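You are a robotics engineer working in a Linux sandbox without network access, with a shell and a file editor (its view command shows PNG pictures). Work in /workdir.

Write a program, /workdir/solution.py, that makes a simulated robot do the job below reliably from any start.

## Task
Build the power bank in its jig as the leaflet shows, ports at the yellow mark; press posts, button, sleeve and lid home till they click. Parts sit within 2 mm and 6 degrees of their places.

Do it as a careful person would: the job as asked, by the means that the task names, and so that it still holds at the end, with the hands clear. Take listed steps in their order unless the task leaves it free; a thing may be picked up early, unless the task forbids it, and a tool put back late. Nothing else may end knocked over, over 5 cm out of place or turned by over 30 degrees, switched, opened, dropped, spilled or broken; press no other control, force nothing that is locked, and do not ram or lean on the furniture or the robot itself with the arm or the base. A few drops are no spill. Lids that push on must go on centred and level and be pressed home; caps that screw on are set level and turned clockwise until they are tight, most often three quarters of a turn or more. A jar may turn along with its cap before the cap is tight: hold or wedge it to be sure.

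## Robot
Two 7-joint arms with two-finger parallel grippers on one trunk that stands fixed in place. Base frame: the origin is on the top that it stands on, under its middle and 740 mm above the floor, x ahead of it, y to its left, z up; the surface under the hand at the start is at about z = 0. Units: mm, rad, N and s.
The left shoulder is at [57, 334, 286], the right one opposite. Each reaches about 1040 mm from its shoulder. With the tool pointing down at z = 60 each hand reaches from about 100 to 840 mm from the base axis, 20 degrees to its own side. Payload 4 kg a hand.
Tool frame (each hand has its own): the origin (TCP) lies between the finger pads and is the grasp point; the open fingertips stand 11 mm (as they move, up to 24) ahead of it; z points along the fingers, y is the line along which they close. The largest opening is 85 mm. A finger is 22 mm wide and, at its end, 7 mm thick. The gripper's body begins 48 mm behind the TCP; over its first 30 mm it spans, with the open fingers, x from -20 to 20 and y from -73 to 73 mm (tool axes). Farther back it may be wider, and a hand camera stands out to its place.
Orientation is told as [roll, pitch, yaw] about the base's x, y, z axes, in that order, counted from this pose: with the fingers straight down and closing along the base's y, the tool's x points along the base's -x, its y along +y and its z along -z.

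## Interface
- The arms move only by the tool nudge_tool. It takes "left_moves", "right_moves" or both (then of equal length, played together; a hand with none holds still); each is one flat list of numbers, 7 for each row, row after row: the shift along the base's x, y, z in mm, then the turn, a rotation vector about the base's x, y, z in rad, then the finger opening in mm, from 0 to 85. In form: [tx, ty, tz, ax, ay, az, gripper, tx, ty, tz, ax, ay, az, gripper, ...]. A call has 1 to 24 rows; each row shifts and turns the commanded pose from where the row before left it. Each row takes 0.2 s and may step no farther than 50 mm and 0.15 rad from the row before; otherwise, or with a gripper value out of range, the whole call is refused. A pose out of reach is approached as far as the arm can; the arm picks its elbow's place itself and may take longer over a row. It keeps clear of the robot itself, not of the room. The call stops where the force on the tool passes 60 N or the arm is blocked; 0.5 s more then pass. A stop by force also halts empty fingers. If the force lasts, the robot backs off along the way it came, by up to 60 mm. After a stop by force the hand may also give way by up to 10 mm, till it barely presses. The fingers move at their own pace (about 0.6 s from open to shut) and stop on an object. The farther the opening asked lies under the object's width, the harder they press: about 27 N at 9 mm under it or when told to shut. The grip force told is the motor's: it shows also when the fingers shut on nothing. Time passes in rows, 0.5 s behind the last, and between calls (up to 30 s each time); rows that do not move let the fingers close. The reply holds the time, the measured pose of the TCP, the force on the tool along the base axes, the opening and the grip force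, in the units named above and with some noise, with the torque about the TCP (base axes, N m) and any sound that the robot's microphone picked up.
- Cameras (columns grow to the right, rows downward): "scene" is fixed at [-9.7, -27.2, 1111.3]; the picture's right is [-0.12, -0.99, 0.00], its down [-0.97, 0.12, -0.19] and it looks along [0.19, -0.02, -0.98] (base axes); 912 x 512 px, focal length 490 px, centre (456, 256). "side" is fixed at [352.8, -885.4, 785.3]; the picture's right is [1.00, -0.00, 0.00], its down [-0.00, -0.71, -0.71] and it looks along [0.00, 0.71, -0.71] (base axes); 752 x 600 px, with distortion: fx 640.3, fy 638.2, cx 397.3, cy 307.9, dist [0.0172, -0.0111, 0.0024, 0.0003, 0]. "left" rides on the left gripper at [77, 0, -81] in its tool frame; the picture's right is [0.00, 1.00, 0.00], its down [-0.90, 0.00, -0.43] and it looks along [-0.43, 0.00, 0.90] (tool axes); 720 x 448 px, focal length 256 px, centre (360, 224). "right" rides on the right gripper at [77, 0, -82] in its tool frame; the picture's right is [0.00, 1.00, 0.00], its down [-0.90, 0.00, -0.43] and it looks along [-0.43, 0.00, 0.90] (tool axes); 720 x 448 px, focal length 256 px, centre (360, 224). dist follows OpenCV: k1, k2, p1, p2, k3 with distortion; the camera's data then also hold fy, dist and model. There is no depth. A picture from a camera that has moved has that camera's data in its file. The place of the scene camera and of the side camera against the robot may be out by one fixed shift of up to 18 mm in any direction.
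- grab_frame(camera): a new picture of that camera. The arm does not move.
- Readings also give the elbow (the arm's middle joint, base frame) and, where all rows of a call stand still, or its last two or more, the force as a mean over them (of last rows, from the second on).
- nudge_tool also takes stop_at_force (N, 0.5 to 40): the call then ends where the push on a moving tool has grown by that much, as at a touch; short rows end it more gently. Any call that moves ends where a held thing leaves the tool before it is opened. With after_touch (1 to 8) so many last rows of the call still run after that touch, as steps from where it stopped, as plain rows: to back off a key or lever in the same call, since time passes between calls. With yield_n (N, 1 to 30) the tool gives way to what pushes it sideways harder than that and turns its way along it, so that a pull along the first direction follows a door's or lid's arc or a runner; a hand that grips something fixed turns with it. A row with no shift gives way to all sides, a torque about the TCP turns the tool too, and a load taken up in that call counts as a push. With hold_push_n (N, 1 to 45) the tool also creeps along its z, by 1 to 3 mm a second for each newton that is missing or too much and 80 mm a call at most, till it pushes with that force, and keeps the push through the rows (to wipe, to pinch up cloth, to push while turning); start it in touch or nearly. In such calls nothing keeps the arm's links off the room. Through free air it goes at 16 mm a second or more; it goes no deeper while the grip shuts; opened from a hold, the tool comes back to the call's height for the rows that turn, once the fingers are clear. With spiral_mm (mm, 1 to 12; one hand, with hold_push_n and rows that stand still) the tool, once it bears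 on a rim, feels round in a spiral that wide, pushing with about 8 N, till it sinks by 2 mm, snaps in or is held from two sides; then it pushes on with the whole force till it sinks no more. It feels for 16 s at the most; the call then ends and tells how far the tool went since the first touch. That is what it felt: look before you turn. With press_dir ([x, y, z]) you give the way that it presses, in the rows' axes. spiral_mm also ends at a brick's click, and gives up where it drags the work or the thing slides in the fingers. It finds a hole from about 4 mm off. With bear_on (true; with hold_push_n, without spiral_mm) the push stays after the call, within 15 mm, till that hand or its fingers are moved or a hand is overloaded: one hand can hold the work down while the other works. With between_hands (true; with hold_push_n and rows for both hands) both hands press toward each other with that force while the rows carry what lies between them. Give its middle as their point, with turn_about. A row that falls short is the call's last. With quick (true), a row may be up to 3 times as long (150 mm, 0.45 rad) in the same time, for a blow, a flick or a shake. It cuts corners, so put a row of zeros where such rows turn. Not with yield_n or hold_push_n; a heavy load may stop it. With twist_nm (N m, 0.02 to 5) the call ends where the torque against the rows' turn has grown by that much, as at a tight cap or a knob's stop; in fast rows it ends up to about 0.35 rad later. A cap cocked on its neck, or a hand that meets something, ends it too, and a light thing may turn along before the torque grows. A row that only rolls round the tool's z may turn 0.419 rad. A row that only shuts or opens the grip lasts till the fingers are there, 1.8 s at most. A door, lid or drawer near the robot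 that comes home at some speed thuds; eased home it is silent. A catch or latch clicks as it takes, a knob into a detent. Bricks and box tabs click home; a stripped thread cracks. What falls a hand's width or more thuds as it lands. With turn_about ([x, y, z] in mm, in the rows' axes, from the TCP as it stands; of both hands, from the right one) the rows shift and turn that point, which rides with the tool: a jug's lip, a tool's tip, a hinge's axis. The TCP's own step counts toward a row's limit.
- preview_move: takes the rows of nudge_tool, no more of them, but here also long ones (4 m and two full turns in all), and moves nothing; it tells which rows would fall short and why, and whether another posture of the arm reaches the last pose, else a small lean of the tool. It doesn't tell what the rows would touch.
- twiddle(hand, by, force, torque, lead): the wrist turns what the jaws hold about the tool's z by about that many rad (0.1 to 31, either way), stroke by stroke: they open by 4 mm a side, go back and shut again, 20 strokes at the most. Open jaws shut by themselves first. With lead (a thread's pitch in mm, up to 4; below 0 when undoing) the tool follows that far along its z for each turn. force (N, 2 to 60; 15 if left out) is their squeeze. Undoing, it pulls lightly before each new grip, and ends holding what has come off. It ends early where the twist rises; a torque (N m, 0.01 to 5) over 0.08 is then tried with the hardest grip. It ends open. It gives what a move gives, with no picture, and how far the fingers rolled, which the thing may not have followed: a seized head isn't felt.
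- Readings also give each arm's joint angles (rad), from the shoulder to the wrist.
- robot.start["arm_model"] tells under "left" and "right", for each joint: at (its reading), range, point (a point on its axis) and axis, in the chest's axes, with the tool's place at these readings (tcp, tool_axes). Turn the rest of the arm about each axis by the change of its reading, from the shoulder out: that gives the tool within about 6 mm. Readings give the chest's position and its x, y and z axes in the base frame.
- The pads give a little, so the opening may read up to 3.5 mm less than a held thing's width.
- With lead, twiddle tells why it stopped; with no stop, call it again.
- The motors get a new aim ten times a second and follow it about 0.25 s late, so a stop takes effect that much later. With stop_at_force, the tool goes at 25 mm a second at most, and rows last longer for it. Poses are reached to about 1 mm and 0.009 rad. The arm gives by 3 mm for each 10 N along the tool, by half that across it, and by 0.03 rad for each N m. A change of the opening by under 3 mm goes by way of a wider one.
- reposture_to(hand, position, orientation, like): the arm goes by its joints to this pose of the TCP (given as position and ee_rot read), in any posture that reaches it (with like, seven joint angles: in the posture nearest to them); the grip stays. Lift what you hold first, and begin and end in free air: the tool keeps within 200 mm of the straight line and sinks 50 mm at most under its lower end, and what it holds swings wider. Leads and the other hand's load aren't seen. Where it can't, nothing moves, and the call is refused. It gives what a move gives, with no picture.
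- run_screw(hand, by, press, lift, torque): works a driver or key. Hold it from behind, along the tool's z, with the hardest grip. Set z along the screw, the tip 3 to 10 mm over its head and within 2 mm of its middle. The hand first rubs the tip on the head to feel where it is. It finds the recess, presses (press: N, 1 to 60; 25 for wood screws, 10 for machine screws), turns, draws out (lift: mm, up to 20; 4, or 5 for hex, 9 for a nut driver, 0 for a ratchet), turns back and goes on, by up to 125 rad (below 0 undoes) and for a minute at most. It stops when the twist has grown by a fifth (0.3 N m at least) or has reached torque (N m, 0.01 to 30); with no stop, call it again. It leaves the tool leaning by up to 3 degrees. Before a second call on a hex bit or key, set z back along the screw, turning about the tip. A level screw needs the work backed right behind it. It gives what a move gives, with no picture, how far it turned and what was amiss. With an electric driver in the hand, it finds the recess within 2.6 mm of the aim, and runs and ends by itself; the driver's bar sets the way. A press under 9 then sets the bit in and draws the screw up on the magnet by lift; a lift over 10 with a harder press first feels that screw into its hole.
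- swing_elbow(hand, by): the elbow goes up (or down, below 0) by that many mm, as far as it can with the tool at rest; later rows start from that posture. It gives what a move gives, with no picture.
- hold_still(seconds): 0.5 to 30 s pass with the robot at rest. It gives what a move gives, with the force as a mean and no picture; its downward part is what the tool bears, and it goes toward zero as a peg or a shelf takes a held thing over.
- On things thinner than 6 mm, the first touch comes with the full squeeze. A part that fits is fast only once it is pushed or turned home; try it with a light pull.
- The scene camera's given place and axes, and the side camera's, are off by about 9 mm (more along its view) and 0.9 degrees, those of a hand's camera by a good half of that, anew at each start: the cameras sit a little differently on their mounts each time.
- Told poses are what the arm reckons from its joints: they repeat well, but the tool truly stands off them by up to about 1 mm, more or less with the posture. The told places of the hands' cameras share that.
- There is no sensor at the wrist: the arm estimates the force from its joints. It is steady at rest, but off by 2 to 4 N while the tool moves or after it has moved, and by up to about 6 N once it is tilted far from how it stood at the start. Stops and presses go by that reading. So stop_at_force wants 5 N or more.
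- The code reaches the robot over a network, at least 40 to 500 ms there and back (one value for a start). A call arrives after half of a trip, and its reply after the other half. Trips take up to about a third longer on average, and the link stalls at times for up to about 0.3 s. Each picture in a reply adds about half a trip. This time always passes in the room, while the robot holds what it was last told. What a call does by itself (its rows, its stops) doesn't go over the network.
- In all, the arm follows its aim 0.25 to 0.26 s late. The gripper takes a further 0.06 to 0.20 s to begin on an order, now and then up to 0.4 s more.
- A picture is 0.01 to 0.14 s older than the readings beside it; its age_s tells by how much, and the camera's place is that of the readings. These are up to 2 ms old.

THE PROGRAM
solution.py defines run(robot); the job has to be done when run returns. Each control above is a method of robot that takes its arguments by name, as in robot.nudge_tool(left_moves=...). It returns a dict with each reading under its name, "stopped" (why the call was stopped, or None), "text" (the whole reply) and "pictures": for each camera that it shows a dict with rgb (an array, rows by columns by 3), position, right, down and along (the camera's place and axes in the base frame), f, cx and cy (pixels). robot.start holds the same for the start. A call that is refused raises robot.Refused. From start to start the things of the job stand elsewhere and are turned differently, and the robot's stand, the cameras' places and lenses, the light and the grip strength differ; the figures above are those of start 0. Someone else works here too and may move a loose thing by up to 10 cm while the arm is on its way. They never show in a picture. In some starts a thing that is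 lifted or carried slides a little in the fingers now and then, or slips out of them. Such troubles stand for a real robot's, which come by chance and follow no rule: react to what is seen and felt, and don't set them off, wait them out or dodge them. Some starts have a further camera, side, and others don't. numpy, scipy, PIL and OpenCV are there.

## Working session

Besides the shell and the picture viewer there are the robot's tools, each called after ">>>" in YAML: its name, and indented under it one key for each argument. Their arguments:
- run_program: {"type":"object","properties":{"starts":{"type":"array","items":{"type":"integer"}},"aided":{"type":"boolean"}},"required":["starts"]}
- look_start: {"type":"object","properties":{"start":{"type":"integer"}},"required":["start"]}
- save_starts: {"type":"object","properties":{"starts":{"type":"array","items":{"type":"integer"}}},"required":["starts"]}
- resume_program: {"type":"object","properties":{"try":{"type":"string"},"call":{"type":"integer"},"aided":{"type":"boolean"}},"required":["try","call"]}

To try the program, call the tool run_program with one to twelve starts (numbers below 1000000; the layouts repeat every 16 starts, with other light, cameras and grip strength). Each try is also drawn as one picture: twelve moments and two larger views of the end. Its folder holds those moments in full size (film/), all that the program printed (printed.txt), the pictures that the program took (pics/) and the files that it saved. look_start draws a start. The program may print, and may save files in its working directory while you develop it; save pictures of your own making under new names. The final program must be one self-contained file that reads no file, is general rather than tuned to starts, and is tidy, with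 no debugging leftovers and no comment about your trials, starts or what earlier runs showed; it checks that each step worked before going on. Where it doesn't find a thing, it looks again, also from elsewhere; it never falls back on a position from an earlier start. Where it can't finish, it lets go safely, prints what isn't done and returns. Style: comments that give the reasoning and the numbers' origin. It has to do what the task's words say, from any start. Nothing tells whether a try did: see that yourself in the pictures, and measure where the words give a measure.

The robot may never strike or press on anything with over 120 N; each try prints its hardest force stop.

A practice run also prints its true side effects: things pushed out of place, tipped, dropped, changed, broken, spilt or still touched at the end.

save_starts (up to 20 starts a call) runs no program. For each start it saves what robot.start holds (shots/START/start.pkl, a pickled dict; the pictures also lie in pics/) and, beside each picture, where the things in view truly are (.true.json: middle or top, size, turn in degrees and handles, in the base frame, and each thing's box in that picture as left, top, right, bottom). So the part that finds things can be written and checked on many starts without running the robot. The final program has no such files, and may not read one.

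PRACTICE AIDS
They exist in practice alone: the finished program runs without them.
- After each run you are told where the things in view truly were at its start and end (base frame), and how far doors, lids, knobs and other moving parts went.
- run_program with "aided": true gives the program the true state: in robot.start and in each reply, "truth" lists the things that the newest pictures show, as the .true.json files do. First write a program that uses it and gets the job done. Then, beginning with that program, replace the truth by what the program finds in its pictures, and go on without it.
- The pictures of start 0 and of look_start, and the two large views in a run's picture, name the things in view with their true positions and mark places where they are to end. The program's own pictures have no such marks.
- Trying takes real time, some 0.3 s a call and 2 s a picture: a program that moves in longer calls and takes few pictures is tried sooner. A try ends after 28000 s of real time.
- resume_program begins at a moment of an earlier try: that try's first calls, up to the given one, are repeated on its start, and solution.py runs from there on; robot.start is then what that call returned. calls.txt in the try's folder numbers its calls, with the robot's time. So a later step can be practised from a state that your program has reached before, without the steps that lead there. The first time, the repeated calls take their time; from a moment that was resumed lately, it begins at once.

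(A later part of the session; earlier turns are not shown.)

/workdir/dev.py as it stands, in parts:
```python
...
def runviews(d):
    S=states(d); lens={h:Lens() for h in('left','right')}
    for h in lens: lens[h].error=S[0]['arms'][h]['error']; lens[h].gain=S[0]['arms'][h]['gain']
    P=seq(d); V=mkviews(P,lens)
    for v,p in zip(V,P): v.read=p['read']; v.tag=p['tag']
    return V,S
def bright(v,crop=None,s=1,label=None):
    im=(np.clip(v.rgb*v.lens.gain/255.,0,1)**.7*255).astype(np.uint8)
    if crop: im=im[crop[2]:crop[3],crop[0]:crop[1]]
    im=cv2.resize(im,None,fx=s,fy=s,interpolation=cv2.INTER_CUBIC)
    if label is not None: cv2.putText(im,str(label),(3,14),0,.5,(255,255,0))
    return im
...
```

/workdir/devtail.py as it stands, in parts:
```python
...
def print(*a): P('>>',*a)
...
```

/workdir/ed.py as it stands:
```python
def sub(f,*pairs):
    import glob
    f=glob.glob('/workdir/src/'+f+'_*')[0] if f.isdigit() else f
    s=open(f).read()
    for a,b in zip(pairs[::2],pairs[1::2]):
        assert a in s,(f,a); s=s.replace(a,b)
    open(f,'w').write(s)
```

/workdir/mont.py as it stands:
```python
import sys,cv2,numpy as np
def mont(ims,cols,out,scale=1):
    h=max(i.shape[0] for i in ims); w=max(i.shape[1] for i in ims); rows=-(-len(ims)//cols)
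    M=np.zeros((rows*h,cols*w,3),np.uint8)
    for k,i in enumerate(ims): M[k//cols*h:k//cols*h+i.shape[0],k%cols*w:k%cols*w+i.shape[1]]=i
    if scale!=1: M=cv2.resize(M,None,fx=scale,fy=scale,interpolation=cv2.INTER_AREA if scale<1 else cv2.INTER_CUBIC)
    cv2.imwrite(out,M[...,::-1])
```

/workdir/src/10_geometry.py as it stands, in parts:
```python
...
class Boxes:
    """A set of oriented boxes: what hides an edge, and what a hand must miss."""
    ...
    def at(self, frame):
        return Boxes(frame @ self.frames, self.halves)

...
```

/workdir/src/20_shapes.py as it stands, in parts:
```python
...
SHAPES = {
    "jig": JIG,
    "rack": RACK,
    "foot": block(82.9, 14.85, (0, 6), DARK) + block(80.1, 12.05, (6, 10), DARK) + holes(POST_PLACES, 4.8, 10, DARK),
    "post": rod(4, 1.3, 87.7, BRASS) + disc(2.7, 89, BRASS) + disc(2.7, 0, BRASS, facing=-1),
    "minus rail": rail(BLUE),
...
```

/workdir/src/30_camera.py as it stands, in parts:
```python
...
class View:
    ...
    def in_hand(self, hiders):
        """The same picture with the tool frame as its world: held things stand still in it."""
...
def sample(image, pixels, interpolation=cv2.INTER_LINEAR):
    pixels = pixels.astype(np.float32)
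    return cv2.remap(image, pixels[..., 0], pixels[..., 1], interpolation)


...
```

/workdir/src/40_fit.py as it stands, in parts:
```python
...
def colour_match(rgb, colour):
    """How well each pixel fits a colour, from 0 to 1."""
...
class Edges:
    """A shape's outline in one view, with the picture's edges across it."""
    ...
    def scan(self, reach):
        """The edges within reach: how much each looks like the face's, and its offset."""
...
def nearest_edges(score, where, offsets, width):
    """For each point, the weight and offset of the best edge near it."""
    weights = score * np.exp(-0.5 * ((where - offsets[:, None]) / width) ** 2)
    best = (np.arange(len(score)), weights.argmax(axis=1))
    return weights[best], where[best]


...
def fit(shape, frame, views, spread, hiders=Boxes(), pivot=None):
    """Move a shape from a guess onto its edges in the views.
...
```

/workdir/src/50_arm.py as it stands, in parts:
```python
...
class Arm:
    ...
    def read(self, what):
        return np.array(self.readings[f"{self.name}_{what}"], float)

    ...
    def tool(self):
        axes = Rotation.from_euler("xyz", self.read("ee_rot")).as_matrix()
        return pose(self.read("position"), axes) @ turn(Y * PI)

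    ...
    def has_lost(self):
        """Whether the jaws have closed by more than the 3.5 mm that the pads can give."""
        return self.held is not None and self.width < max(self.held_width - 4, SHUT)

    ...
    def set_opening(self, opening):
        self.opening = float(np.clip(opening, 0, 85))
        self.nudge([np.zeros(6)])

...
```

>>> run_program:
  starts: [136,137,139,140,142,143,144,145,146,147,150,151]
  aided: true

```text
start 136: the program ran to its end; ended at 1006 s after 645 calls; force stops 0; side effects: none; picture: runs/035_start136/film.png
truly, at the start (base frame, mm): case foot middle [208.0, 236.0, 10.0], turned 0.0 degrees; minus rail middle [357.0, 222.0, 17.0], turned -90.0 degrees; deep cell spacer middle [243.0, 8.0, 14.0], turned -90.0 degrees; shallow cell spacer middle [588.0, 323.0, 6.0], turned -102.0 degrees; plus rail middle [291.0, -222.0, 17.0], turned -90.0 degrees; charging board middle [315.0, -61.0, 14.0], turned -91.0 degrees; round cell middle [471.0, 259.0, 42.0], turned 118.0 degrees; round cell middle [299.0, 188.0, 42.0], turned 30.0 degrees; round cell middle [461.0, 63.0, 42.0], turned 51.0 degrees; round cell middle [424.0, -154.0, 42.0], turned -69.0 degrees; round cell middle [401.0, -232.0, 42.0], turned -103.0 degrees; round cell middle [138.0, -250.0, 34.0], turned -153.0 degrees; brass post middle [465.0, 352.0, 53.0], turned -90.0 degrees; brass post middle [465.0, -352.0, 53.0], turned -90.0 degrees; push button middle [568.0, -244.0, 5.0], turned -53.0 degrees; case sleeve middle [489.0, -222.0, 52.0], turned -90.0 degrees
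truly, at the end (base frame, mm): case foot middle [381.0, 0.0, 27.0], turned 90.0 degrees; minus rail middle [381.0, 0.0, 34.0], turned -90.0 degrees; deep cell spacer middle [381.0, 0.0, 46.0], turned -90.0 degrees; shallow cell spacer middle [381.0, 0.0, 97.0], turned 90.0 degrees; plus rail middle [381.0, 0.0, 106.0], turned -90.0 degrees; charging board middle [381.0, 0.0, 114.0], turned -90.0 degrees; round cell middle [381.0, 55.0, 70.0], turned 43.0 degrees; round cell middle [381.0, -33.0, 70.0], turned -30.0 degrees; round cell middle [381.0, -11.0, 70.0], turned -9.0 degrees; round cell middle [381.0, 11.0, 70.0], turned -9.0 degrees; round cell middle [381.0, 33.0, 70.0], turned -28.0 degrees; brass post middle [381.0, 73.0, 69.0], turned -180.0 degrees; brass post middle [381.0, -73.0, 69.0], turned 0.0 degrees; push button middle [381.0, -48.0, 117.0], turned -68.0 degrees; case sleeve middle [381.0, 0.0, 72.0], turned -90.0 degrees; case lid middle [381.0, 0.0, 117.0], turned -90.0 degrees

start 137: the program ran to its end; ended at 1285 s after 716 calls; force stops 0; side effects: none; picture: runs/035_start137/film.png
truly, at the start (base frame, mm): case foot middle [638.0, 319.0, 5.0], turned -66.0 degrees; minus rail middle [357.0, 222.0, 17.0], turned -90.0 degrees; deep cell spacer middle [466.0, 57.0, 18.0], turned 85.0 degrees; shallow cell spacer middle [177.0, 207.0, 6.0], turned 94.0 degrees; plus rail middle [291.0, -222.0, 17.0], turned -90.0 degrees; charging board middle [234.0, -24.0, 12.0], turned -126.0 degrees; round cell middle [496.0, 301.0, 42.0], turned -114.0 degrees; round cell middle [299.0, 152.0, 42.0], turned -135.0 degrees; round cell middle [307.0, 432.0, 10.0], turned -178.0 degrees; round cell middle [589.0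, -331.0, 34.0], turned 125.0 degrees; round cell middle [385.0, -446.0, 34.0], turned -13.0 degrees; round cell middle [209.0, -154.0, 34.0], turned -149.0 degrees; brass post middle [465.0, 352.0, 53.0], turned -90.0 degrees; brass post middle [465.0, -352.0, 53.0], turned -90.0 degrees; push button middle [488.0, -104.0, 13.0], turned -178.0 degrees; case sleeve middle [489.0, -222.0, 52.0], turned -90.0 degrees
truly, at the end (base frame, mm): case foot middle [381.0, 0.0, 27.0], turned -90.0 degrees; minus rail middle [381.0, -1.0, 34.0], turned -90.0 degrees; deep cell spacer middle [381.0, -1.0, 46.0], turned 90.0 degrees; shallow cell spacer middle [381.0, -1.0, 97.0], turned -90.0 degrees; plus rail middle [381.0, -1.0, 106.0], turned -90.0 degrees; charging board middle [381.0, -1.0, 114.0], turned -90.0 degrees; round cell middle [381.0, 32.0, 70.0], turned 156.0 degrees; round cell middle [381.0, -12.0, 70.0], turned 165.0 degrees; round cell middle [381.0, -56.0, 70.0], turned -10.0 degrees; round cell middle [381.0, 11.0, 70.0], turned -145.0 degrees; round cell middle [381.0, 55.0, 70.0], turned 92.0 degrees; round cell middle [381.0, -34.0, 70.0], turned -165.0 degrees; brass post middle [381.0, 73.0, 69.0], turned 180.0 degrees; brass post middle [381.0, -73.0, 69.0], turned 0.0 degrees; push button middle [381.0, -49.0, 117.0], turned -165.0 degrees; case sleeve middle [381.0, 0.0, 72.0], turned -90.0 degrees

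start 139: the program ran to its end; ended at 1036 s after 672 calls; force stops 0; side effects: none; picture: runs/035_start139/film.png
truly, at the start (base frame, mm): case foot middle [191.0, 272.0, 13.0], turned -90.0 degrees; minus rail middle [257.0, 272.0, 17.0], turned -90.0 degrees; deep cell spacer middle [377.0, 152.0, 18.0], turned 98.0 degrees; shallow cell spacer middle [84.0, 113.0, 6.0], turned -95.0 degrees; plus rail middle [191.0, -172.0, 17.0], turned -90.0 degrees; charging board middle [257.0, -172.0, 21.0], turned -90.0 degrees; round cell middle [399.0, 330.0, 42.0], turned -110.0 degrees; round cell middle [418.0, 404.0, 42.0], turned 100.0 degrees; round cell middle [321.0, 197.0, 42.0], turned -157.0 degrees; round cell middle [120.0, -129.0, 34.0], turned -135.0 degrees; round cell middle [89.0, -234.0, 34.0], turned -150.0 degrees; round cell middle [394.0, -401.0, 34.0], turned -69.0 degrees; brass post middle [365.0, 402.0, 53.0], turned -90.0 degrees; brass post middle [365.0, -302.0, 53.0], turned -90.0 degrees; push button middle [180.0, -8.0, 13.0], turned 89.0 degrees; case sleeve middle [389.0, -172.0, 52.0], turned -90.0 degrees
truly, at the end (base frame, mm): case foot middle [280.0, 50.0, 27.0], turned 90.0 degrees; minus rail middle [281.0, 51.0, 34.0], turned -90.0 degrees; deep cell spacer middle [281.0, 51.0, 46.0], turned 90.0 degrees; shallow cell spacer middle [281.0, 51.0, 97.0], turned -90.0 degrees; plus rail middle [281.0, 51.0, 106.0], turned -90.0 degrees; charging board middle [281.0, 51.0, 114.0], turned -90.0 degrees; round cell middle [280.0, 106.0, 70.0], turned 160.0 degrees; round cell middle [281.0, 84.0, 70.0], turned -5.0 degrees; round cell middle [281.0, 40.0, 70.0], turned 143.0 degrees; round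 cell middle [281.0, 17.0, 70.0], turned 180.0 degrees; round cell middle [281.0, -4.0, 70.0], turned -135.0 degrees; round cell middle [281.0, 62.0, 70.0], turned 34.0 degrees; brass post middle [280.0, 123.0, 69.0], turned 164.0 degrees; brass post middle [280.0, -23.0, 69.0], turned 0.0 degrees; push button middle [281.0, 3.0, 117.0], turned 76.0 degrees; case sleeve middle [280.0, 50.0, 72.0], turned -90.0 degrees

start 140: the program ran to its end; ended at 1008 s after 646 calls; force stops 0; side effects: none; picture: runs/035_start140/film.png
truly, at the start (base frame, mm): case foot middle [213.0, 288.0, 13.0], turned 47.0 degrees; minus rail middle [307.0, 272.0, 17.0], turned -90.0 degrees; deep cell spacer middle [202.0, 49.0, 18.0], turned -31.0 degrees; shallow cell spacer middle [578.0, 358.0, 6.0], turned -136.0 degrees; plus rail middle [241.0, -172.0, 17.0], turned -90.0 degrees; charging board middle [161.0, -138.0, 11.0], turned -52.0 degrees; round cell middle [171.0, 166.0, 34.0], turned -31.0 degrees; round cell middle [240.0, 133.0, 42.0], turned 77.0 degrees; round cell middle [396.0, 297.0, 42.0], turned -13.0 degrees; round cell middle [244.0, -367.0, 34.0], turned 103.0 degrees; round cell middle [291.0, -103.0, 42.0], turned 11.0 degrees; round cell middle [410.0, -27.0, 42.0], turned 16.0 degrees; brass post middle [415.0, 402.0, 53.0], turned -90.0 degrees; brass post middle [415.0, -302.0, 53.0], turned -90.0 degrees; push button middle [454.0, -124.0, 13.0], turned 147.0 degrees; case sleeve middle [550.0, -307.0, 44.0], turned 79.0 degrees
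truly, at the end (base frame, mm): case foot middle [330.0, 50.0, 27.0], turned -90.0 degrees; minus rail middle [331.0, 51.0, 34.0], turned -90.0 degrees; deep cell spacer middle [331.0, 50.0, 46.0], turned -90.0 degrees; shallow cell spacer middle [331.0, 50.0, 97.0], turned 90.0 degrees; plus rail middle [330.0, 50.0, 106.0], turned -90.0 degrees; charging board middle [330.0, 50.0, 114.0], turned -90.0 degrees; round cell middle [331.0, 17.0, 70.0], turned -1.0 degrees; round cell middle [331.0, 40.0, 70.0], turned 92.0 degrees; round cell middle [331.0, 105.0, 70.0], turned -103.0 degrees; round cell middle [331.0, -4.0, 70.0], turned -152.0 degrees; round cell middle [331.0, 83.0, 70.0], turned 56.0 degrees; round cell middle [331.0, 62.0, 70.0], turned 61.0 degrees; brass post middle [330.0, 123.0, 69.0], turned 165.0 degrees; brass post middle [331.0, -23.0, 69.0], turned 0.0 degrees; push button middle [330.0, 2.0, 117.0], turned -168.0 degrees; case sleeve middle [330.0, 50.0, 72.0], turned 90.0 degrees

start 142: the program ran to its end; ended at 986 s after 672 calls; force stops 0; side effects: none; picture: runs/035_start142/film.png
truly, at the start (base frame, mm): case foot middle [179.0, 249.0, 10.0], turned -117.0 degrees; minus rail middle [307.0, 272.0, 17.0], turned -90.0 degrees; deep cell spacer middle [373.0, 272.0, 18.0], turned -90.0 degrees; shallow cell spacer middle [439.0, 272.0, 14.0], turned -90.0 degrees; plus rail middle [241.0, -172.0, 17.0], turned -90.0 degrees; charging board middle [449.0, 38.0, 14.0], turned 92.0 degrees; round cell middle [584.0, 351.0, 34.0], turned 132.0 degrees; round cell middle [187.0, 396.0, 34.0], turned 66.0 degrees; round cell middle [241.0, 101.0, 42.0], turned 57.0 degrees; round cell middle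 [360.0, -254.0, 42.0], turned -150.0 degrees; round cell middle [467.0, -293.0, 42.0], turned 161.0 degrees; round cell middle [231.0, -365.0, 34.0], turned -100.0 degrees; brass post middle [415.0, 402.0, 53.0], turned -90.0 degrees; brass post middle [415.0, -302.0, 53.0], turned -90.0 degrees; push button middle [468.0, -27.0, 13.0], turned -82.0 degrees; case sleeve middle [532.0, -232.0, 49.0], turned 174.0 degrees
truly, at the end (base frame, mm): case foot middle [330.0, 51.0, 27.0], turned -90.0 degrees; minus rail middle [331.0, 51.0, 34.0], turned -90.0 degrees; deep cell spacer middle [331.0, 51.0, 46.0], turned -90.0 degrees; shallow cell spacer middle [331.0, 51.0, 97.0], turned -90.0 degrees; plus rail middle [331.0, 51.0, 106.0], turned -90.0 degrees; charging board middle [330.0, 51.0, 114.0], turned -90.0 degrees; round cell middle [330.0, -4.0, 70.0], turned 142.0 degrees; round cell middle [330.0, 39.0, 70.0], turned 12.0 degrees; round cell middle [331.0, 61.0, 70.0], turned -75.0 degrees; round cell middle [331.0, 83.0, 70.0], turned -110.0 degrees; round cell middle [331.0, 17.0, 70.0], turned -175.0 degrees; brass post middle [330.0, 124.0, 69.0], turned 166.0 degrees; brass post middle [330.0, -22.0, 69.0], turned 0.0 degrees; push button middle [330.0, 3.0, 117.0], turned -54.0 degrees; case sleeve middle [330.0, 51.0, 72.0], turned -90.0 degrees; case lid middle [330.0, 51.0, 117.0], turned -90.0 degrees

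start 143: the program ran to its end; ended at 1227 s after 760 calls; force stops 0; side effects: none; picture: runs/035_start143/film.png
truly, at the start (base frame, mm): case foot middle [250.0, 76.0, 13.0], turned 33.0 degrees; minus rail middle [357.0, 222.0, 17.0], turned -90.0 degrees; deep cell spacer middle [423.0, 222.0, 18.0], turned -90.0 degrees; shallow cell spacer middle [489.0, 222.0, 14.0], turned -90.0 degrees; plus rail middle [291.0, -222.0, 17.0], turned -90.0 degrees; charging board middle [401.0, -231.0, 18.0], turned 37.0 degrees; round cell middle [221.0, 278.0, 34.0], turned 52.0 degrees; round cell middle [241.0, 339.0, 34.0], turned -38.0 degrees; round cell middle [352.0, 422.0, 9.0], turned 2.0 degrees; round cell middle [196.0, -397.0, 34.0], turned 142.0 degrees; round cell middle [233.0, -190.0, 34.0], turned 101.0 degrees; round cell middle [624.0, -348.0, 34.0], turned -168.0 degrees; brass post middle [465.0, 352.0, 53.0], turned -90.0 degrees; brass post middle [465.0, -352.0, 53.0], turned -90.0 degrees; push button middle [549.0, 309.0, 5.0], turned -121.0 degrees; case sleeve middle [244.0, -71.0, 51.0], turned -148.0 degrees
truly, at the end (base frame, mm): case foot middle [381.0, 0.0, 27.0], turned 90.0 degrees; minus rail middle [381.0, 0.0, 34.0], turned -90.0 degrees; deep cell spacer middle [381.0, 0.0, 46.0], turned -90.0 degrees; shallow cell spacer middle [381.0, 0.0, 97.0], turned -90.0 degrees; plus rail middle [381.0, 0.0, 106.0], turned -90.0 degrees; charging board middle [381.0, 0.0, 114.0], turned -90.0 degrees; round cell middle [381.0, -55.0, 70.0], turned -83.0 degrees; round cell middle [381.0, -12.0, 70.0], turned 81.0 degrees; round cell middle [381.0, 33.0, 70.0], turned 86.0 degrees; round cell middle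 [381.0, 55.0, 70.0], turned -78.0 degrees; brass post middle [381.0, 73.0, 69.0], turned -158.0 degrees; brass post middle [381.0, -73.0, 69.0], turned 0.0 degrees; push button middle [381.0, -48.0, 117.0], turned 63.0 degrees; case sleeve middle [381.0, 0.0, 72.0], turned -90.0 degrees; case lid middle [381.0, 0.0, 117.0], turned -90.0 degrees; teal t-shirt middle [323.0, -622.0, 44.0], its own corners (two of the hem, then the upper outer ends) [[417.0, -614.0, 3.0], [313.0, -641.0, 2.0], [404.0, -494.0, 12.0], [392.0, -682.0, 1.0]], the middle of its top edge [213.0, -591.0, 4.0], 12% lying open

start 144: the program ran to its end; ended at 1255 s after 821 calls; force stops 0; side effects: none; picture: runs/035_start144/film.png
truly, at the start (base frame, mm): case foot middle [151.0, 155.0, 10.0], turned -177.0 degrees; minus rail middle [307.0, 122.0, 17.0], turned -90.0 degrees; deep cell spacer middle [373.0, 122.0, 18.0], turned -90.0 degrees; shallow cell spacer middle [583.0, 218.0, 6.0], turned -103.0 degrees; plus rail middle [241.0, -322.0, 17.0], turned -90.0 degrees; charging board middle [212.0, -357.0, 14.0], turned 88.0 degrees; round cell middle [168.0, 248.0, 9.0], turned 90.0 degrees; round cell middle [447.0, 81.0, 42.0], turned -7.0 degrees; round cell middle [170.0, 111.0, 34.0], turned -153.0 degrees; round cell middle [375.0, -405.0, 42.0], turned 142.0 degrees; round cell middle [397.0, -547.0, 34.0], turned 110.0 degrees; round cell middle [409.0, -169.0, 42.0], turned -97.0 degrees; brass post middle [415.0, 252.0, 53.0], turned -90.0 degrees; brass post middle [415.0, -452.0, 53.0], turned -90.0 degrees; push button middle [181.0, -101.0, 5.0], turned 18.0 degrees; case sleeve middle [526.0, -412.0, 49.0], turned 8.0 degrees
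truly, at the end (base frame, mm): case foot middle [330.0, -100.0, 27.0], turned -90.0 degrees; minus rail middle [331.0, -100.0, 34.0], turned -90.0 degrees; deep cell spacer middle [331.0, -100.0, 46.0], turned -90.0 degrees; shallow cell spacer middle [331.0, -100.0, 97.0], turned -90.0 degrees; plus rail middle [331.0, -100.0, 106.0], turned -90.0 degrees; charging board middle [331.0, -100.0, 114.0], turned -90.0 degrees; round cell middle [331.0, -155.0, 70.0], turned 79.0 degrees; round cell middle [331.0, -111.0, 70.0], turned -67.0 degrees; round cell middle [331.0, -133.0, 70.0], turned -146.0 degrees; round cell middle [331.0, -89.0, 70.0], turned -114.0 degrees; round cell middle [331.0, -67.0, 70.0], turned -131.0 degrees; round cell middle [332.0, -45.0, 70.0], turned -37.0 degrees; brass post middle [330.0, -173.0, 69.0], turned -164.0 degrees; brass post middle [330.0, -27.0, 69.0], turned 11.0 degrees; push button middle [330.0, -148.0, 117.0], turned -42.0 degrees; case sleeve middle [330.0, -100.0, 72.0], turned 90.0 degrees

start 145: the program ran to its end; ended at 1344 s after 732 calls; force stops 0; side effects: none; picture: runs/035_start145/film.png
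truly, at the start (base frame, mm): case foot middle [243.0, 241.0, 12.0], turned 10.0 degrees; minus rail middle [357.0, 222.0, 17.0], turned -90.0 degrees; deep cell spacer middle [423.0, 222.0, 18.0], turned -90.0 degrees; shallow cell spacer middle [482.0, 228.0, 14.0], turned 89.0 degrees; plus rail middle [291.0, -222.0, 17.0], turned -90.0 degrees; charging board middle [249.0, -426.0, 6.0], turned -176.0 degrees; round cell middle [259.0, 112.0, 42.0], turned 124.0 degrees; round cell middle [322.0, 425.0, 9.0], turned 179.0 degrees; round cell middle [305.0, 131.0, 42.0], turned -81.0 degrees; round cell middle [393.0, -415.0, 34.0], turned 152.0 degrees; round cell middle [607.0, -335.0, 34.0], turned -157.0 degrees; round cell middle [455.0, -96.0, 42.0], turned 171.0 degrees; brass post middle [465.0, 352.0, 53.0], turned -90.0 degrees; brass post middle [465.0, -352.0, 53.0], turned -90.0 degrees; push button middle [219.0, 97.0, 5.0], turned 147.0 degrees; case sleeve middle [402.0, -279.0, 52.0], turned -11.0 degrees
truly, at the end (base frame, mm): case foot middle [381.0, 0.0, 27.0], turned 90.0 degrees; minus rail middle [381.0, 0.0, 34.0], turned -90.0 degrees; deep cell spacer middle [381.0, 0.0, 46.0], turned -90.0 degrees; shallow cell spacer middle [381.0, 0.0, 97.0], turned 90.0 degrees; plus rail middle [381.0, 0.0, 106.0], turned -90.0 degrees; charging board middle [381.0, 0.0, 114.0], turned -90.0 degrees; round cell middle [381.0, -33.0, 70.0], turned 79.0 degrees; round cell middle [382.0, -54.0, 70.0], turned -11.0 degrees; round cell middle [382.0, -10.0, 70.0], turned -124.0 degrees; round cell middle [381.0, 55.0, 70.0], turned -103.0 degrees; round cell middle [382.0, 11.0, 70.0], turned -67.0 degrees; round cell middle [382.0, 33.0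, 70.0], turned -125.0 degrees; brass post middle [381.0, 73.0, 69.0], turned 180.0 degrees; brass post middle [381.0, -73.0, 69.0], turned 0.0 degrees; push button middle [381.0, -48.0, 117.0], turned -174.0 degrees; case sleeve middle [381.0, 0.0, 72.0], turned 90.0 degrees

start 146: the program ran to its end; ended at 1032 s after 714 calls; force stops 0; side effects: none; picture: runs/035_start146/film.png
truly, at the start (base frame, mm): case foot middle [241.0, 272.0, 13.0], turned -90.0 degrees; minus rail middle [307.0, 272.0, 17.0], turned -90.0 degrees; deep cell spacer middle [454.0, 458.0, 12.0], turned -177.0 degrees; shallow cell spacer middle [439.0, 272.0, 14.0], turned -90.0 degrees; plus rail middle [241.0, -172.0, 17.0], turned -90.0 degrees; charging board middle [183.0, -81.0, 11.0], turned -100.0 degrees; round cell middle [224.0, 427.0, 42.0], turned 125.0 degrees; round cell middle [172.0, 234.0, 34.0], turned -70.0 degrees; round cell middle [207.0, 385.0, 42.0], turned 120.0 degrees; round cell middle [411.0, -361.0, 34.0], turned -171.0 degrees; round cell middle [333.0, -111.0, 42.0], turned 58.0 degrees; round cell middle [449.0, -261.0, 42.0], turned -173.0 degrees; brass post middle [415.0, 402.0, 53.0], turned -90.0 degrees; brass post middle [415.0, -302.0, 53.0], turned -90.0 degrees; push button middle [224.0, 111.0, 13.0], turned 72.0 degrees; case sleeve middle [454.0, -43.0, 52.0], turned 96.0 degrees
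truly, at the end (base frame, mm): case foot middle [330.0, 51.0, 27.0], turned -90.0 degrees; minus rail middle [330.0, 50.0, 34.0], turned -90.0 degrees; deep cell spacer middle [330.0, 51.0, 46.0], turned 90.0 degrees; shallow cell spacer middle [330.0, 51.0, 97.0], turned -90.0 degrees; plus rail middle [330.0, 50.0, 106.0], turned -90.0 degrees; charging board middle [330.0, 50.0, 114.0], turned -90.0 degrees; round cell middle [331.0, 40.0, 70.0], turned -25.0 degrees; round cell middle [331.0, -5.0, 70.0], turned -115.0 degrees; round cell middle [330.0, 18.0, 70.0], turned 15.0 degrees; round cell middle [330.0, 84.0, 70.0], turned -81.0 degrees; round cell middle [330.0, 106.0, 70.0], turned 102.0 degrees; round cell middle [330.0, 62.0, 70.0], turned -99.0 degrees; brass post middle [330.0, 124.0, 69.0], turned 165.0 degrees; brass post middle [330.0, -22.0, 69.0], turned 0.0 degrees; push button middle [330.0, 2.0, 117.0], turned 86.0 degrees; case sleeve middle [330.0, 51.0, 72.0], turned 90.0 degrees

start 147: the program ran to its end; ended at 969 s after 675 calls; force stops 0; side effects: none; picture: runs/035_start147/film.png
truly, at the start (base frame, mm): case foot middle [291.0, 222.0, 13.0], turned -90.0 degrees; minus rail middle [357.0, 222.0, 17.0], turned -90.0 degrees; deep cell spacer middle [423.0, 222.0, 18.0], turned -90.0 degrees; shallow cell spacer middle [489.0, 222.0, 14.0], turned -90.0 degrees; plus rail middle [291.0, -222.0, 17.0], turned -90.0 degrees; charging board middle [281.0, -424.0, 6.0], turned -22.0 degrees; round cell middle [205.0, 155.0, 34.0], turned -170.0 degrees; round cell middle [502.0, 75.0, 42.0], turned 176.0 degrees; round cell middle [646.0, 300.0, 34.0], turned 169.0 degrees; round cell middle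 [199.0, -332.0, 34.0], turned 171.0 degrees; round cell middle [424.0, -419.0, 34.0], turned 4.0 degrees; round cell middle [501.0, -364.0, 42.0], turned 83.0 degrees; brass post middle [465.0, 352.0, 53.0], turned -90.0 degrees; brass post middle [465.0, -352.0, 53.0], turned -90.0 degrees; push button middle [318.0, -117.0, 13.0], turned -135.0 degrees; case sleeve middle [185.0, -26.0, 15.0], turned 80.0 degrees
truly, at the end (base frame, mm): case foot middle [381.0, 0.0, 27.0], turned -90.0 degrees; minus rail middle [381.0, 0.0, 34.0], turned -90.0 degrees; deep cell spacer middle [381.0, -1.0, 46.0], turned -90.0 degrees; shallow cell spacer middle [381.0, -1.0, 97.0], turned -90.0 degrees; plus rail middle [381.0, 0.0, 106.0], turned -90.0 degrees; charging board middle [381.0, -1.0, 114.0], turned -90.0 degrees; round cell middle [381.0, -34.0, 70.0], turned -154.0 degrees; round cell middle [381.0, 11.0, 70.0], turned 117.0 degrees; round cell middle [382.0, -56.0, 70.0], turned 81.0 degrees; round cell middle [381.0, 55.0, 70.0], turned 109.0 degrees; round cell middle [382.0, 32.0, 70.0], turned 173.0 degrees; brass post middle [381.0, 73.0, 69.0], turned 180.0 degrees; brass post middle [381.0, -73.0, 69.0], turned 0.0 degrees; push button middle [381.0, -49.0, 117.0], turned -121.0 degrees; case sleeve middle [381.0, 0.0, 72.0], turned 90.0 degrees; case lid middle [381.0, 0.0, 117.0], turned -90.0 degrees

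start 150: the program ran to its end; ended at 1544 s after 860 calls; force stops 0; side effects: none; picture: runs/035_start150/film.png
truly, at the start (base frame, mm): case foot middle [206.0, 202.0, 10.0], turned -1.0 degrees; minus rail middle [357.0, 222.0, 17.0], turned -90.0 degrees; deep cell spacer middle [423.0, 222.0, 18.0], turned -90.0 degrees; shallow cell spacer middle [548.0, 321.0, 11.0], turned 66.0 degrees; plus rail middle [291.0, -222.0, 17.0], turned -90.0 degrees; charging board middle [481.0, -430.0, 6.0], turned 160.0 degrees; round cell middle [191.0, 281.0, 34.0], turned -92.0 degrees; round cell middle [211.0, 66.0, 34.0], turned -155.0 degrees; round cell middle [293.0, 424.0, 9.0], turned 178.0 degrees; round cell middle [159.0, -269.0, 9.0], turned 70.0 degrees; round cell middle [221.0, -314.0, 9.0], turned -91.0 degrees; round cell middle [486.0, -300.0, 42.0], turned 40.0 degrees; brass post middle [465.0, 352.0, 53.0], turned -90.0 degrees; brass post middle [465.0, -352.0, 53.0], turned -90.0 degrees; push button middle [474.0, 105.0, 13.0], turned 31.0 degrees; case sleeve middle [301.0, -37.0, 52.0], turned -85.0 degrees
truly, at the end (base frame, mm): case foot middle [381.0, 1.0, 27.0], turned 90.0 degrees; minus rail middle [381.0, 0.0, 34.0], turned -90.0 degrees; deep cell spacer middle [381.0, 1.0, 46.0], turned 90.0 degrees; shallow cell spacer middle [381.0, 1.0, 97.0], turned -90.0 degrees; plus rail middle [381.0, 1.0, 106.0], turned -90.0 degrees; charging board middle [381.0, 0.0, 114.0], turned -90.0 degrees; round cell middle [381.0, 12.0, 70.0], turned 13.0 degrees; round cell middle [381.0, 34.0, 70.0], turned -141.0 degrees; round cell middle [381.0, -54.0, 70.0], turned -120.0 degrees; round cell middle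 [381.0, -32.0, 70.0], turned 25.0 degrees; round cell middle [381.0, -10.0, 70.0], turned -79.0 degrees; round cell middle [381.0, 56.0, 70.0], turned 129.0 degrees; brass post middle [380.0, 74.0, 69.0], turned 180.0 degrees; brass post middle [381.0, -72.0, 69.0], turned 0.0 degrees; push button middle [381.0, -48.0, 117.0], turned -27.0 degrees; case sleeve middle [381.0, 1.0, 72.0], turned -90.0 degrees

start 151: the program ran to its end; ended at 1155 s after 710 calls; force stops 0; side effects: none; picture: runs/035_start151/film.png
truly, at the start (base frame, mm): case foot middle [191.0, 222.0, 13.0], turned -90.0 degrees; minus rail middle [257.0, 222.0, 17.0], turned -90.0 degrees; deep cell spacer middle [323.0, 222.0, 18.0], turned -90.0 degrees; shallow cell spacer middle [389.0, 222.0, 14.0], turned -90.0 degrees; plus rail middle [191.0, -222.0, 17.0], turned -90.0 degrees; charging board middle [133.0, -57.0, 11.0], turned -70.0 degrees; round cell middle [464.0, 279.0, 9.0], turned 87.0 degrees; round cell middle [73.0, 222.0, 34.0], turned -9.0 degrees; round cell middle [123.0, 427.0, 9.0], turned -180.0 degrees; round cell middle [549.0, -304.0, 34.0], turned -60.0 degrees; round cell middle [252.0, -146.0, 42.0], turned -49.0 degrees; round cell middle [300.0, -159.0, 42.0], turned 91.0 degrees; brass post middle [365.0, 352.0, 53.0], turned -90.0 degrees; brass post middle [365.0, -352.0, 53.0], turned -90.0 degrees; push button middle [305.0, -201.0, 13.0], turned -20.0 degrees; case sleeve middle [390.0, -182.0, 52.0], turned -96.0 degrees
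truly, at the end (base frame, mm): case foot middle [280.0, 0.0, 27.0], turned 90.0 degrees; minus rail middle [280.0, 0.0, 34.0], turned -90.0 degrees; deep cell spacer middle [280.0, 0.0, 46.0], turned -90.0 degrees; shallow cell spacer middle [281.0, 0.0, 97.0], turned -90.0 degrees; plus rail middle [281.0, 0.0, 106.0], turned -90.0 degrees; charging board middle [280.0, 0.0, 114.0], turned -90.0 degrees; round cell middle [281.0, -32.0, 70.0], turned -146.0 degrees; round cell middle [281.0, -11.0, 70.0], turned -10.0 degrees; round cell middle [280.0, -55.0, 70.0], turned -124.0 degrees; round cell middle [280.0, 55.0, 70.0], turned 31.0 degrees; round cell middle [280.0, 11.0, 70.0], turned -79.0 degrees; round cell middle [281.0, 33.0, 70.0], turned 151.0 degrees; brass post middle [280.0, 73.0, 69.0], turned 180.0 degrees; brass post middle [280.0, -73.0, 69.0], turned 0.0 degrees; push button middle [280.0, -48.0, 117.0], turned -51.0 degrees; case sleeve middle [280.0, 0.0, 72.0], turned -90.0 degrees
```

```bash
cd /workdir; cat lg.sh; for d in runs/035_start*; do echo "#### $d snaps $(grep -c 'heard.*snap' $d/log.txt) $(tail -2 $d/log.txt | tr '\n' ' ')"; grep -E "^>>|MISS|SET DOWN|SHOVE|PRESS|search [0-9]|!stop|RECONS|mirage|CLEAR|heard.*(pop|thud)" $d/log.txt | grep -v "is built" | cut -c1-130 | head -14; done
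```

```text
# brief log: only steps with something unusual
for d in /workdir/runs/$1_start${2:-*}; do echo "#### $(basename $d)"; awk '/^==/{h=$0;p="";next} /^ pick/{p=$0;next} /aim #|slipped out|heard thud|recover call|on stack None|missing {}|  grip #|  stack|touch at|heard snap|  side/ && !/TURNED/{next} {if(h){print h;h=""} if(p){print p;p=""} print}' $d/log.txt | cut -c1-210; done
#### runs/035_start136 snaps 5 >> The power bank is built. end t=1006 real=1314 cpu=99 
  PRESS call 493
#### runs/035_start137 snaps 5 >> The power bank is built. end t=1284 real=1480 cpu=111 
>> foot: the foot has slipped out of the fingers
  PRESS call 96
  PRESS call 209
>> shallow spacer: the shallow spacer is not where it was seen
  search 1s, effort 1, missing {}
#### runs/035_start139 snaps 5 >> The power bank is built. end t=1036 real=1358 cpu=103 
  PRESS call 204
#### runs/035_start140 snaps 5 >> The power bank is built. end t=1007 real=1338 cpu=104 
#### runs/035_start142 snaps 5 >> The power bank is built. end t=986 real=1309 cpu=91 
#### runs/035_start143 snaps 5 >> The power bank is built. end t=1226 real=1549 cpu=114 
  PRESS call 194
   !stop reposture_to stopped (left hand): the held thing left the tool; the commanded pose is now the measured one
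   !heard thud
>> cell: the left arm was stopped (stopped (left hand): the held thing left the tool; the commanded pose is now the measured one)
  search 1s, effort 1, missing {}
>> button: the button is not where it was seen
  search 0s, effort 1, missing {}
#### runs/035_start144 snaps 5 >> The power bank is built. end t=1254 real=1608 cpu=166 
   !heard thud
   !stop nudge_tool stopped in row 3 (right hand): the held thing left the tool; the commanded pose is now the measured one
>> cell: the right arm was stopped (stopped in row 3 (right hand): the held thing left the tool; the commanded pose is now the mea
  search 2s, effort 1, missing {}
   !heard thud
>> shallow spacer: the shallow spacer does not sit in the fingers as it should
>> shallow spacer: the shallow spacer does not sit in the fingers as it should
>> shallow spacer: the shallow spacer does not sit in the fingers as it should
 SET DOWN call 521
   !stop reposture_to stopped (left hand): the held thing left the tool; the commanded pose is now the measured one
>> shallow spacer: the left arm was stopped (stopped (left hand): the held thing left the tool; the commanded pose is now the meas
  search 5s, effort 1, missing {}
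>> shallow spacer: the shallow spacer does not sit in the fingers as it should
>> shallow spacer: the shallow spacer does not sit in the fingers as it should
#### runs/035_start145 snaps 5 >> The power bank is built. end t=1343 real=1577 cpu=121 
   !stop nudge_tool stopped in row 4 (left hand): the held thing left the tool; the commanded pose is now the measured one
>> cell: the left hand did not get there (stopped in row 4 (left hand): the held thing left the tool; the commanded pose is now th
  search 0s, effort 1, missing {}
  PRESS call 418
  PRESS call 568
#### runs/035_start146 snaps 5 >> The power bank is built. end t=1031 real=1390 cpu=115 
  PRESS call 132
#### runs/035_start147 snaps 5 >> The power bank is built. end t=968 real=1301 cpu=94 
#### runs/035_start150 snaps 5 >> The power bank is built. end t=1544 real=1804 cpu=189 
  search 45s, effort 0, missing {'cell': 1}
  PRESS call 264
   !stop reposture_to stopped (left hand): the held thing left the tool; the commanded pose is now the measured one
   !heard thud
>> deep spacer: the left arm was stopped (stopped (left hand): the held thing left the tool; the commanded pose is now the measure
  search 4s, effort 1, missing {}
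#### runs/035_start151 snaps 5 >> The power bank is built. end t=1154 real=1470 cpu=107 
  PRESS call 105
```

```bash
cd /workdir; sed -n '/== shallow/,/== plus/p' runs/035_start144/log.txt | cut -c1-170
```

```text
== shallow spacer 0  t=771 call=503 pic=121
 pick left [582 218   6] c2.4 g0.0 o14 q0.70
  aim #121 [-0.1 0.3 0.6|26 39 -1] q0.86 truth 583 218 z-22--10 y-103 t0
  aim #122 [-0.0 0.2 0.5|6 5 0] q0.74 truth 583 218 z-22--10 y-103 t0
  side shallow spacer [-1048   594] up 1.0 
   !heard thud
>> shallow spacer: the shallow spacer does not sit in the fingers as it should
  recover call 519 pic 124 [([582, 218, 159], 23.7)]
>> shallow spacer: the shallow spacer does not sit in the fingers as it should
  recover call 520 pic 125 [([582, 218, 159], 23.7)]
>> shallow spacer: the shallow spacer does not sit in the fingers as it should
  recover call 521 pic 126 [([582, 218, 159], 23.7)]
 SET DOWN call 521
   !stop reposture_to stopped (left hand): the held thing left the tool; the commanded pose is now the measured one
>> shallow spacer: the left arm was stopped (stopped (left hand): the held thing left the tool; the commanded pose is now the measured one)
  recover call 522 pic 126 [([582, 218, 159], 0.0)]
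  on stack None
  side shallow spacer [1313 -292] up -1.0 TURNED
  found shallow spacer [572 226   5] [-0. -0. -1.] q0.74 truth 573 226 z-22--10 y-80 t180
  search 5s, effort 1, missing {}
 pick left [572 226   5] c4.1 g1.4 o14 q0.74
  aim #130 [0.1 -0.1 0.0|-6 -5 -1] q0.75 truth 573 226 z-22--10 y-80 t180
  aim #131 [-0.0 -0.0 0.2|-3 4 0] q0.68 truth 573 226 z-22--10 y-80 t180
  side shallow spacer [-216  570] up -1.0 
  grip #132 [1.1 -0.0 -0.2|-1 1 -2] q0.60 w23.9  [ 0.   0.  -0.1]
 handover [308 158 240] [ 0. -1. -0.] call 547
>> shallow spacer: the shallow spacer does not sit in the fingers as it should
  recover call 550 pic 134 [([308, 158, 240], 23.9)]
>> shallow spacer: the shallow spacer does not sit in the fingers as it should
  recover call 551 pic 135 [([308, 158, 240], 23.9)]
>> shallow spacer: the shallow spacer does not sit in the fingers as it should
  recover call 552 pic 136 [([308, 158, 240], 23.9)]
 SET DOWN call 552
 pick left [380 140  14] c4.0 g1.4 o14 q0.60
  aim #136 [-0.6 0.0 0.6|-3 3 2] q0.81 truth 380 140 z-14--2 y45 t180
  aim #137 [0.2 0.1 0.3|6 2 1] q0.66 truth 380 140 z-14--2 y45 t180
  side shallow spacer [-185  544] up -1.0 
  grip #138 [-0.0 -0.2 0.2|0 0 -1] q0.51 w23.9 searched [ 0.4 -0.6 -0.7]
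 handover [308 158 239] [-0. -1.  0.] call 574
>> shallow spacer: the shallow spacer does not sit in the fingers as it should
  recover call 577 pic 140 [([309, 158, 239], 23.9)]
>> shallow spacer: the shallow spacer does not sit in the fingers as it should
  recover call 578 pic 141 [([309, 158, 239], 23.9)]
  grip #141 [0.3 0.1 -0.1|2 1 0] q0.40 w23.9 searched [-0.4  0.2 -0.8]
 handover [308 158 239] [-0. -1. -0.] call 579
  grip #142 [-0.0 0.1 0.1|0 0 0] q0.37 w23.9 searched [ 0.   0.2 -0.4]
  aim #143 [0.2 -0.0 0.4|-3 1 2] q0.41 truth 336 140 z206-230 y-180 t90
  aim #144 [0.1 -0.1 -0.1|1 0 -6] q0.33 truth 336 140 z206-230 y-180 t90
  side shallow spacer [-705   11] up 0.0 
  grip #145 [-0.2 -0.0 -0.1|0 -1 0] q0.33 w23.9 searched [-0.   0.2  0.3]
  grip #146 [0.4 -0.4 -0.5|0 0 0] q0.51 w23.9  [ 0.3 -0.8 -0.1]
  grip #147 [0.1 0.0 0.0|0 0 0] q0.59 w23.9  [ 0.3 -0.3 -0.2]
  grip #148 [-0.0 0.0 0.1|0 0 0] q0.75 w23.9  [ 0.  -0.1 -0.1]
  stack [0.3 0.6 0.1|0 0 -2] q0.70
  grip #149 [-0.0 0.0 0.1|0 0 0] q0.74 w23.9  [-0.1 -0.6  0. ]
  stack [0.3 0.6 0.1|0 0 -2] q0.70
  grip #150 [0.0 0.0 -0.1|0 0 0] q0.75 w23.9  [-0.3 -0.4 -0.2]
  touch at 69.5 (aim 45.0) truth 330 -99 z85-98 y-90 t1
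  grip #151 [0.1 -0.0 -0.0|0 0 0] q0.71 w23.9  [ 0.5 -0.7  0.5]
== plus rail 0  t=982 call=620 pic=152
```

```bash
cd /workdir; cat > t51.py <<'E'
exec(open('dev.py').read())
V,S=runviews('035_start144'); ims=[]
for n in (123,132,133,141,144,145):
    v=V[n]; im=bright(v,label=n)
    s=[s for s in S if s['n']<=n+1 and s['what']=='grip'][-1]; a=s['arms'][v.h]
    if a['held']=='shallow spacer':
        e=Edges(v.in_hand(Boxes()),SHAPES[a['held']].at(a['grip']),Boxes(),5); w=nearest_edges(*e.scan(3),np.zeros(len(e)),1.)[0]
        for q,x in zip(e.pixel,w): cv2.circle(im,(int(q[0]*16),int(q[1]*16)),14,(0,255,255) if x>.6 else (255,255,0) if x>.3 else (255,0,255),-1,cv2.LINE_AA,4)
        c=sample(v.rgb,(e.pixel-2*e.normal)[None])[0]*v.lens.gain; print(n,np.percentile(c,[25,50,75],axis=0).astype(int).tolist(),v.lens.gain)
    ims.append(im)
mont(ims,3,'/tmp/a.png',.9)
E
python t51.py
```

```text
132 [[104, 98, 92], [149, 145, 142], [169, 164, 160]] [0.91 0.91 0.93]
133 [[74, 70, 65], [86, 81, 74], [92, 85, 77]] [0.91 0.91 0.93]
141 [[80, 76, 70], [92, 86, 79], [97, 92, 84]] [0.91 0.91 0.93]
145 [[85, 84, 79], [93, 91, 86], [98, 97, 91]] [0.95 0.99 1.03]
```

View /tmp/a.png

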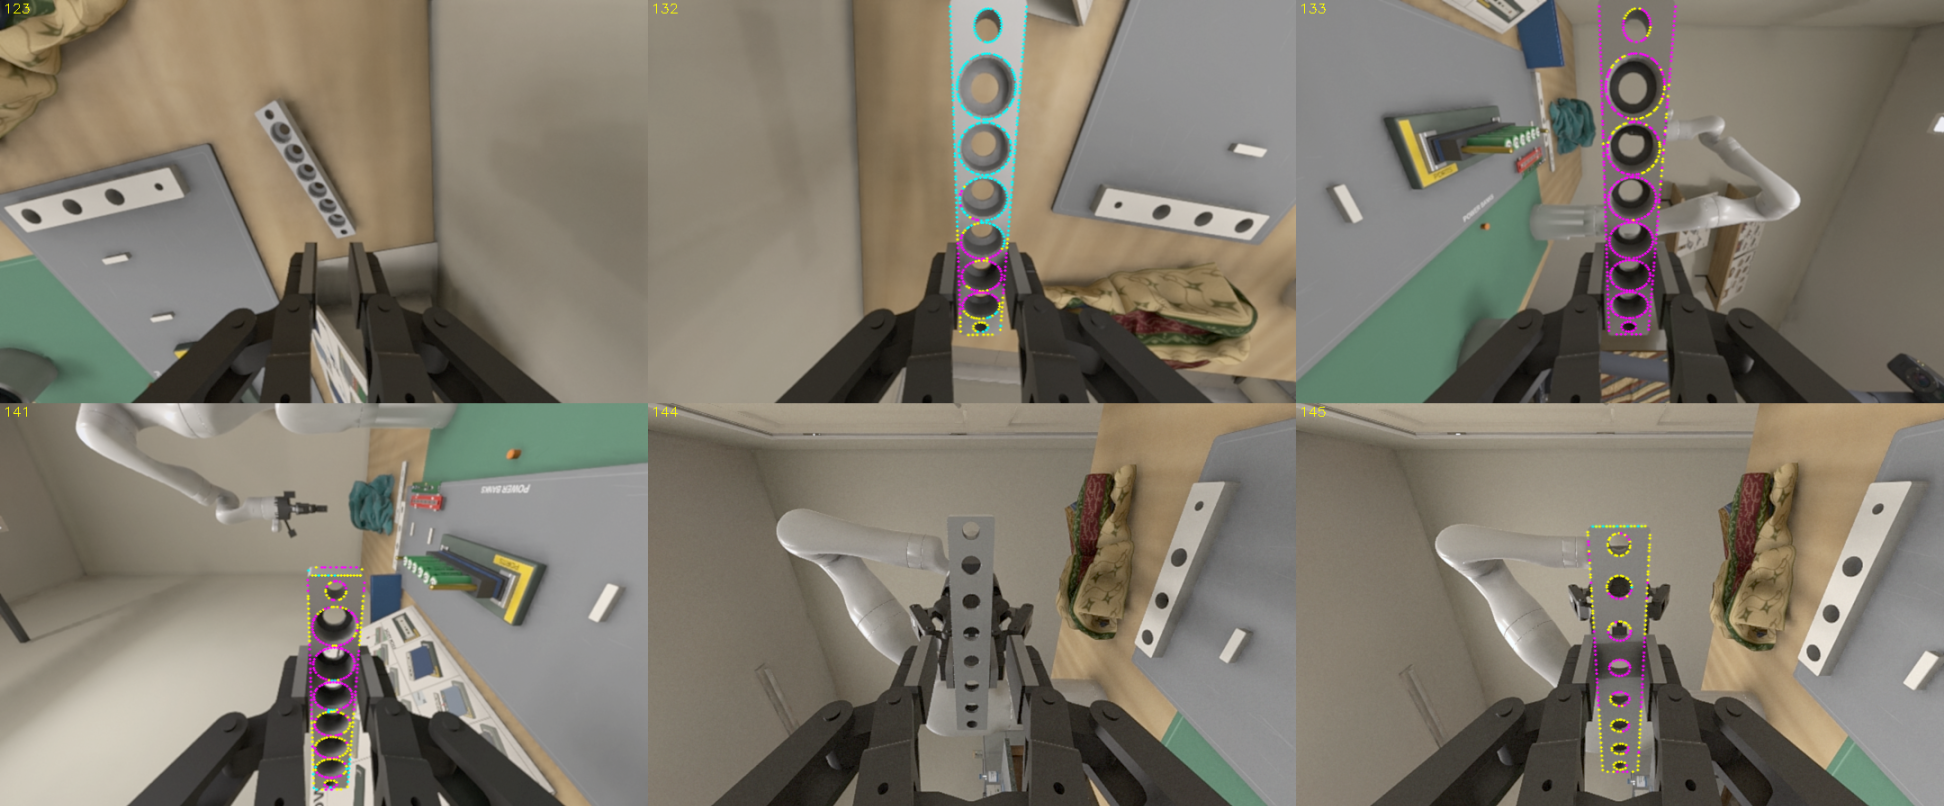

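```bash
cd /workdir; cat > e1.py <<'E'
from ed import sub
sub('30','''        self.hiders = Boxes()  # what is in the way in this picture only
''','''        self.hiders = Boxes()  # what is in the way in this picture only
        # The light comes from above: what faces a level hand gets little more than half of it.
        self.dimness = 1.8 + 0.8 * tool[2, 2]
''')
sub('40','colour_match(rgb * self.view.lens.gain, self','colour_match(rgb * self.view.lens.gain * self.view.dimness, self')
sub('80','''        for arm in self.arms:
            if arm.has_lost() or''','''        for arm in self.arms:
            if arm.held:
                arm.set_opening(0)  # for a fresh reading of the jaws, which a picture does not bring
            if arm.has_lost() or''','in up to ten attempts','in up to 15 attempts','range(10):\n            try','range(15):\n            try')
sub('30','self.dimness = 1.8 + 0.8 * tool[2, 2]','self.dimness = 1.8 + 0.8 * float(tool[2, 2])')
E
python e1.py; cat > t52.py <<'E'
exec(open('dev.py').read())
from collections import defaultdict
R=defaultdict(list)
for d in sorted(glob.glob('runs/02[2-9]_start*')+glob.glob('runs/03*_start*')):
    if not os.path.exists(d+'/state.seq') or 'handover' not in open(d+'/log.txt').read(): continue
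    V,S=runviews(d[5:])
    for s in S:
        if s['what']=='grip':
            v=V[s['n']-1]; a=s['arms'][v.h]
            if v.dimness>1.25 and a['held'] and len(R[a['held']])<14:
                q=[]; k=v.dimness
                for v.dimness in (1,k): q.append(int(100*fit(SHAPES[a['held']],a['grip'],[v.in_hand(Boxes())],(1,1,1,.01,.01,.01))[1]))
                R[a['held']].append('%.1f:%d>%d'%(k,*q))
for k in R: print(k,*R[k])
E
time python t52.py
```

```text
post 1.5:42>43 1.8:56>57 1.8:65>66 1.5:55>54 1.3:51>51 1.3:53>56 1.5:52>49 1.4:61>58 1.4:63>64 1.8:43>43 1.8:40>42 1.5:56>53 1.5:51>51 1.8:62>64
deep spacer 1.3:74>60 1.3:57>57 1.8:49>46 1.8:37>34 1.3:83>76 1.3:64>64 1.3:75>71 1.3:65>65 1.8:69>67 1.8:55>53 1.5:53>51 1.5:51>50 1.3:90>89 1.3:73>66
cell 1.8:75>76 1.5:59>59 1.3:71>71 1.3:74>74 1.4:79>79 1.4:75>75 1.4:79>79 1.4:75>75 1.5:74>73 1.5:78>77 1.5:73>71 1.4:83>82 1.4:75>75 1.5:81>78
sleeve 1.7:65>63 1.8:63>62 1.8:68>65 1.4:55>53 1.5:70>69 1.8:75>65 1.7:68>67
minus rail 1.8:90>90 1.8:68>68
foot 1.5:69>55 1.5:71>66 1.8:35>27 1.7:34>25 1.3:62>62 1.3:62>62
board 1.3:68>67 1.3:80>77
button 1.3:63>62 1.4:54>53 1.4:58>56 1.4:46>45 1.3:53>52
lid 1.8:33>52 1.8:73>79
shallow spacer 1.8:31>66 1.8:30>66 1.8:32>73
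real	1m6.727s
user	1m5.087s
sys	0m1.949s
```

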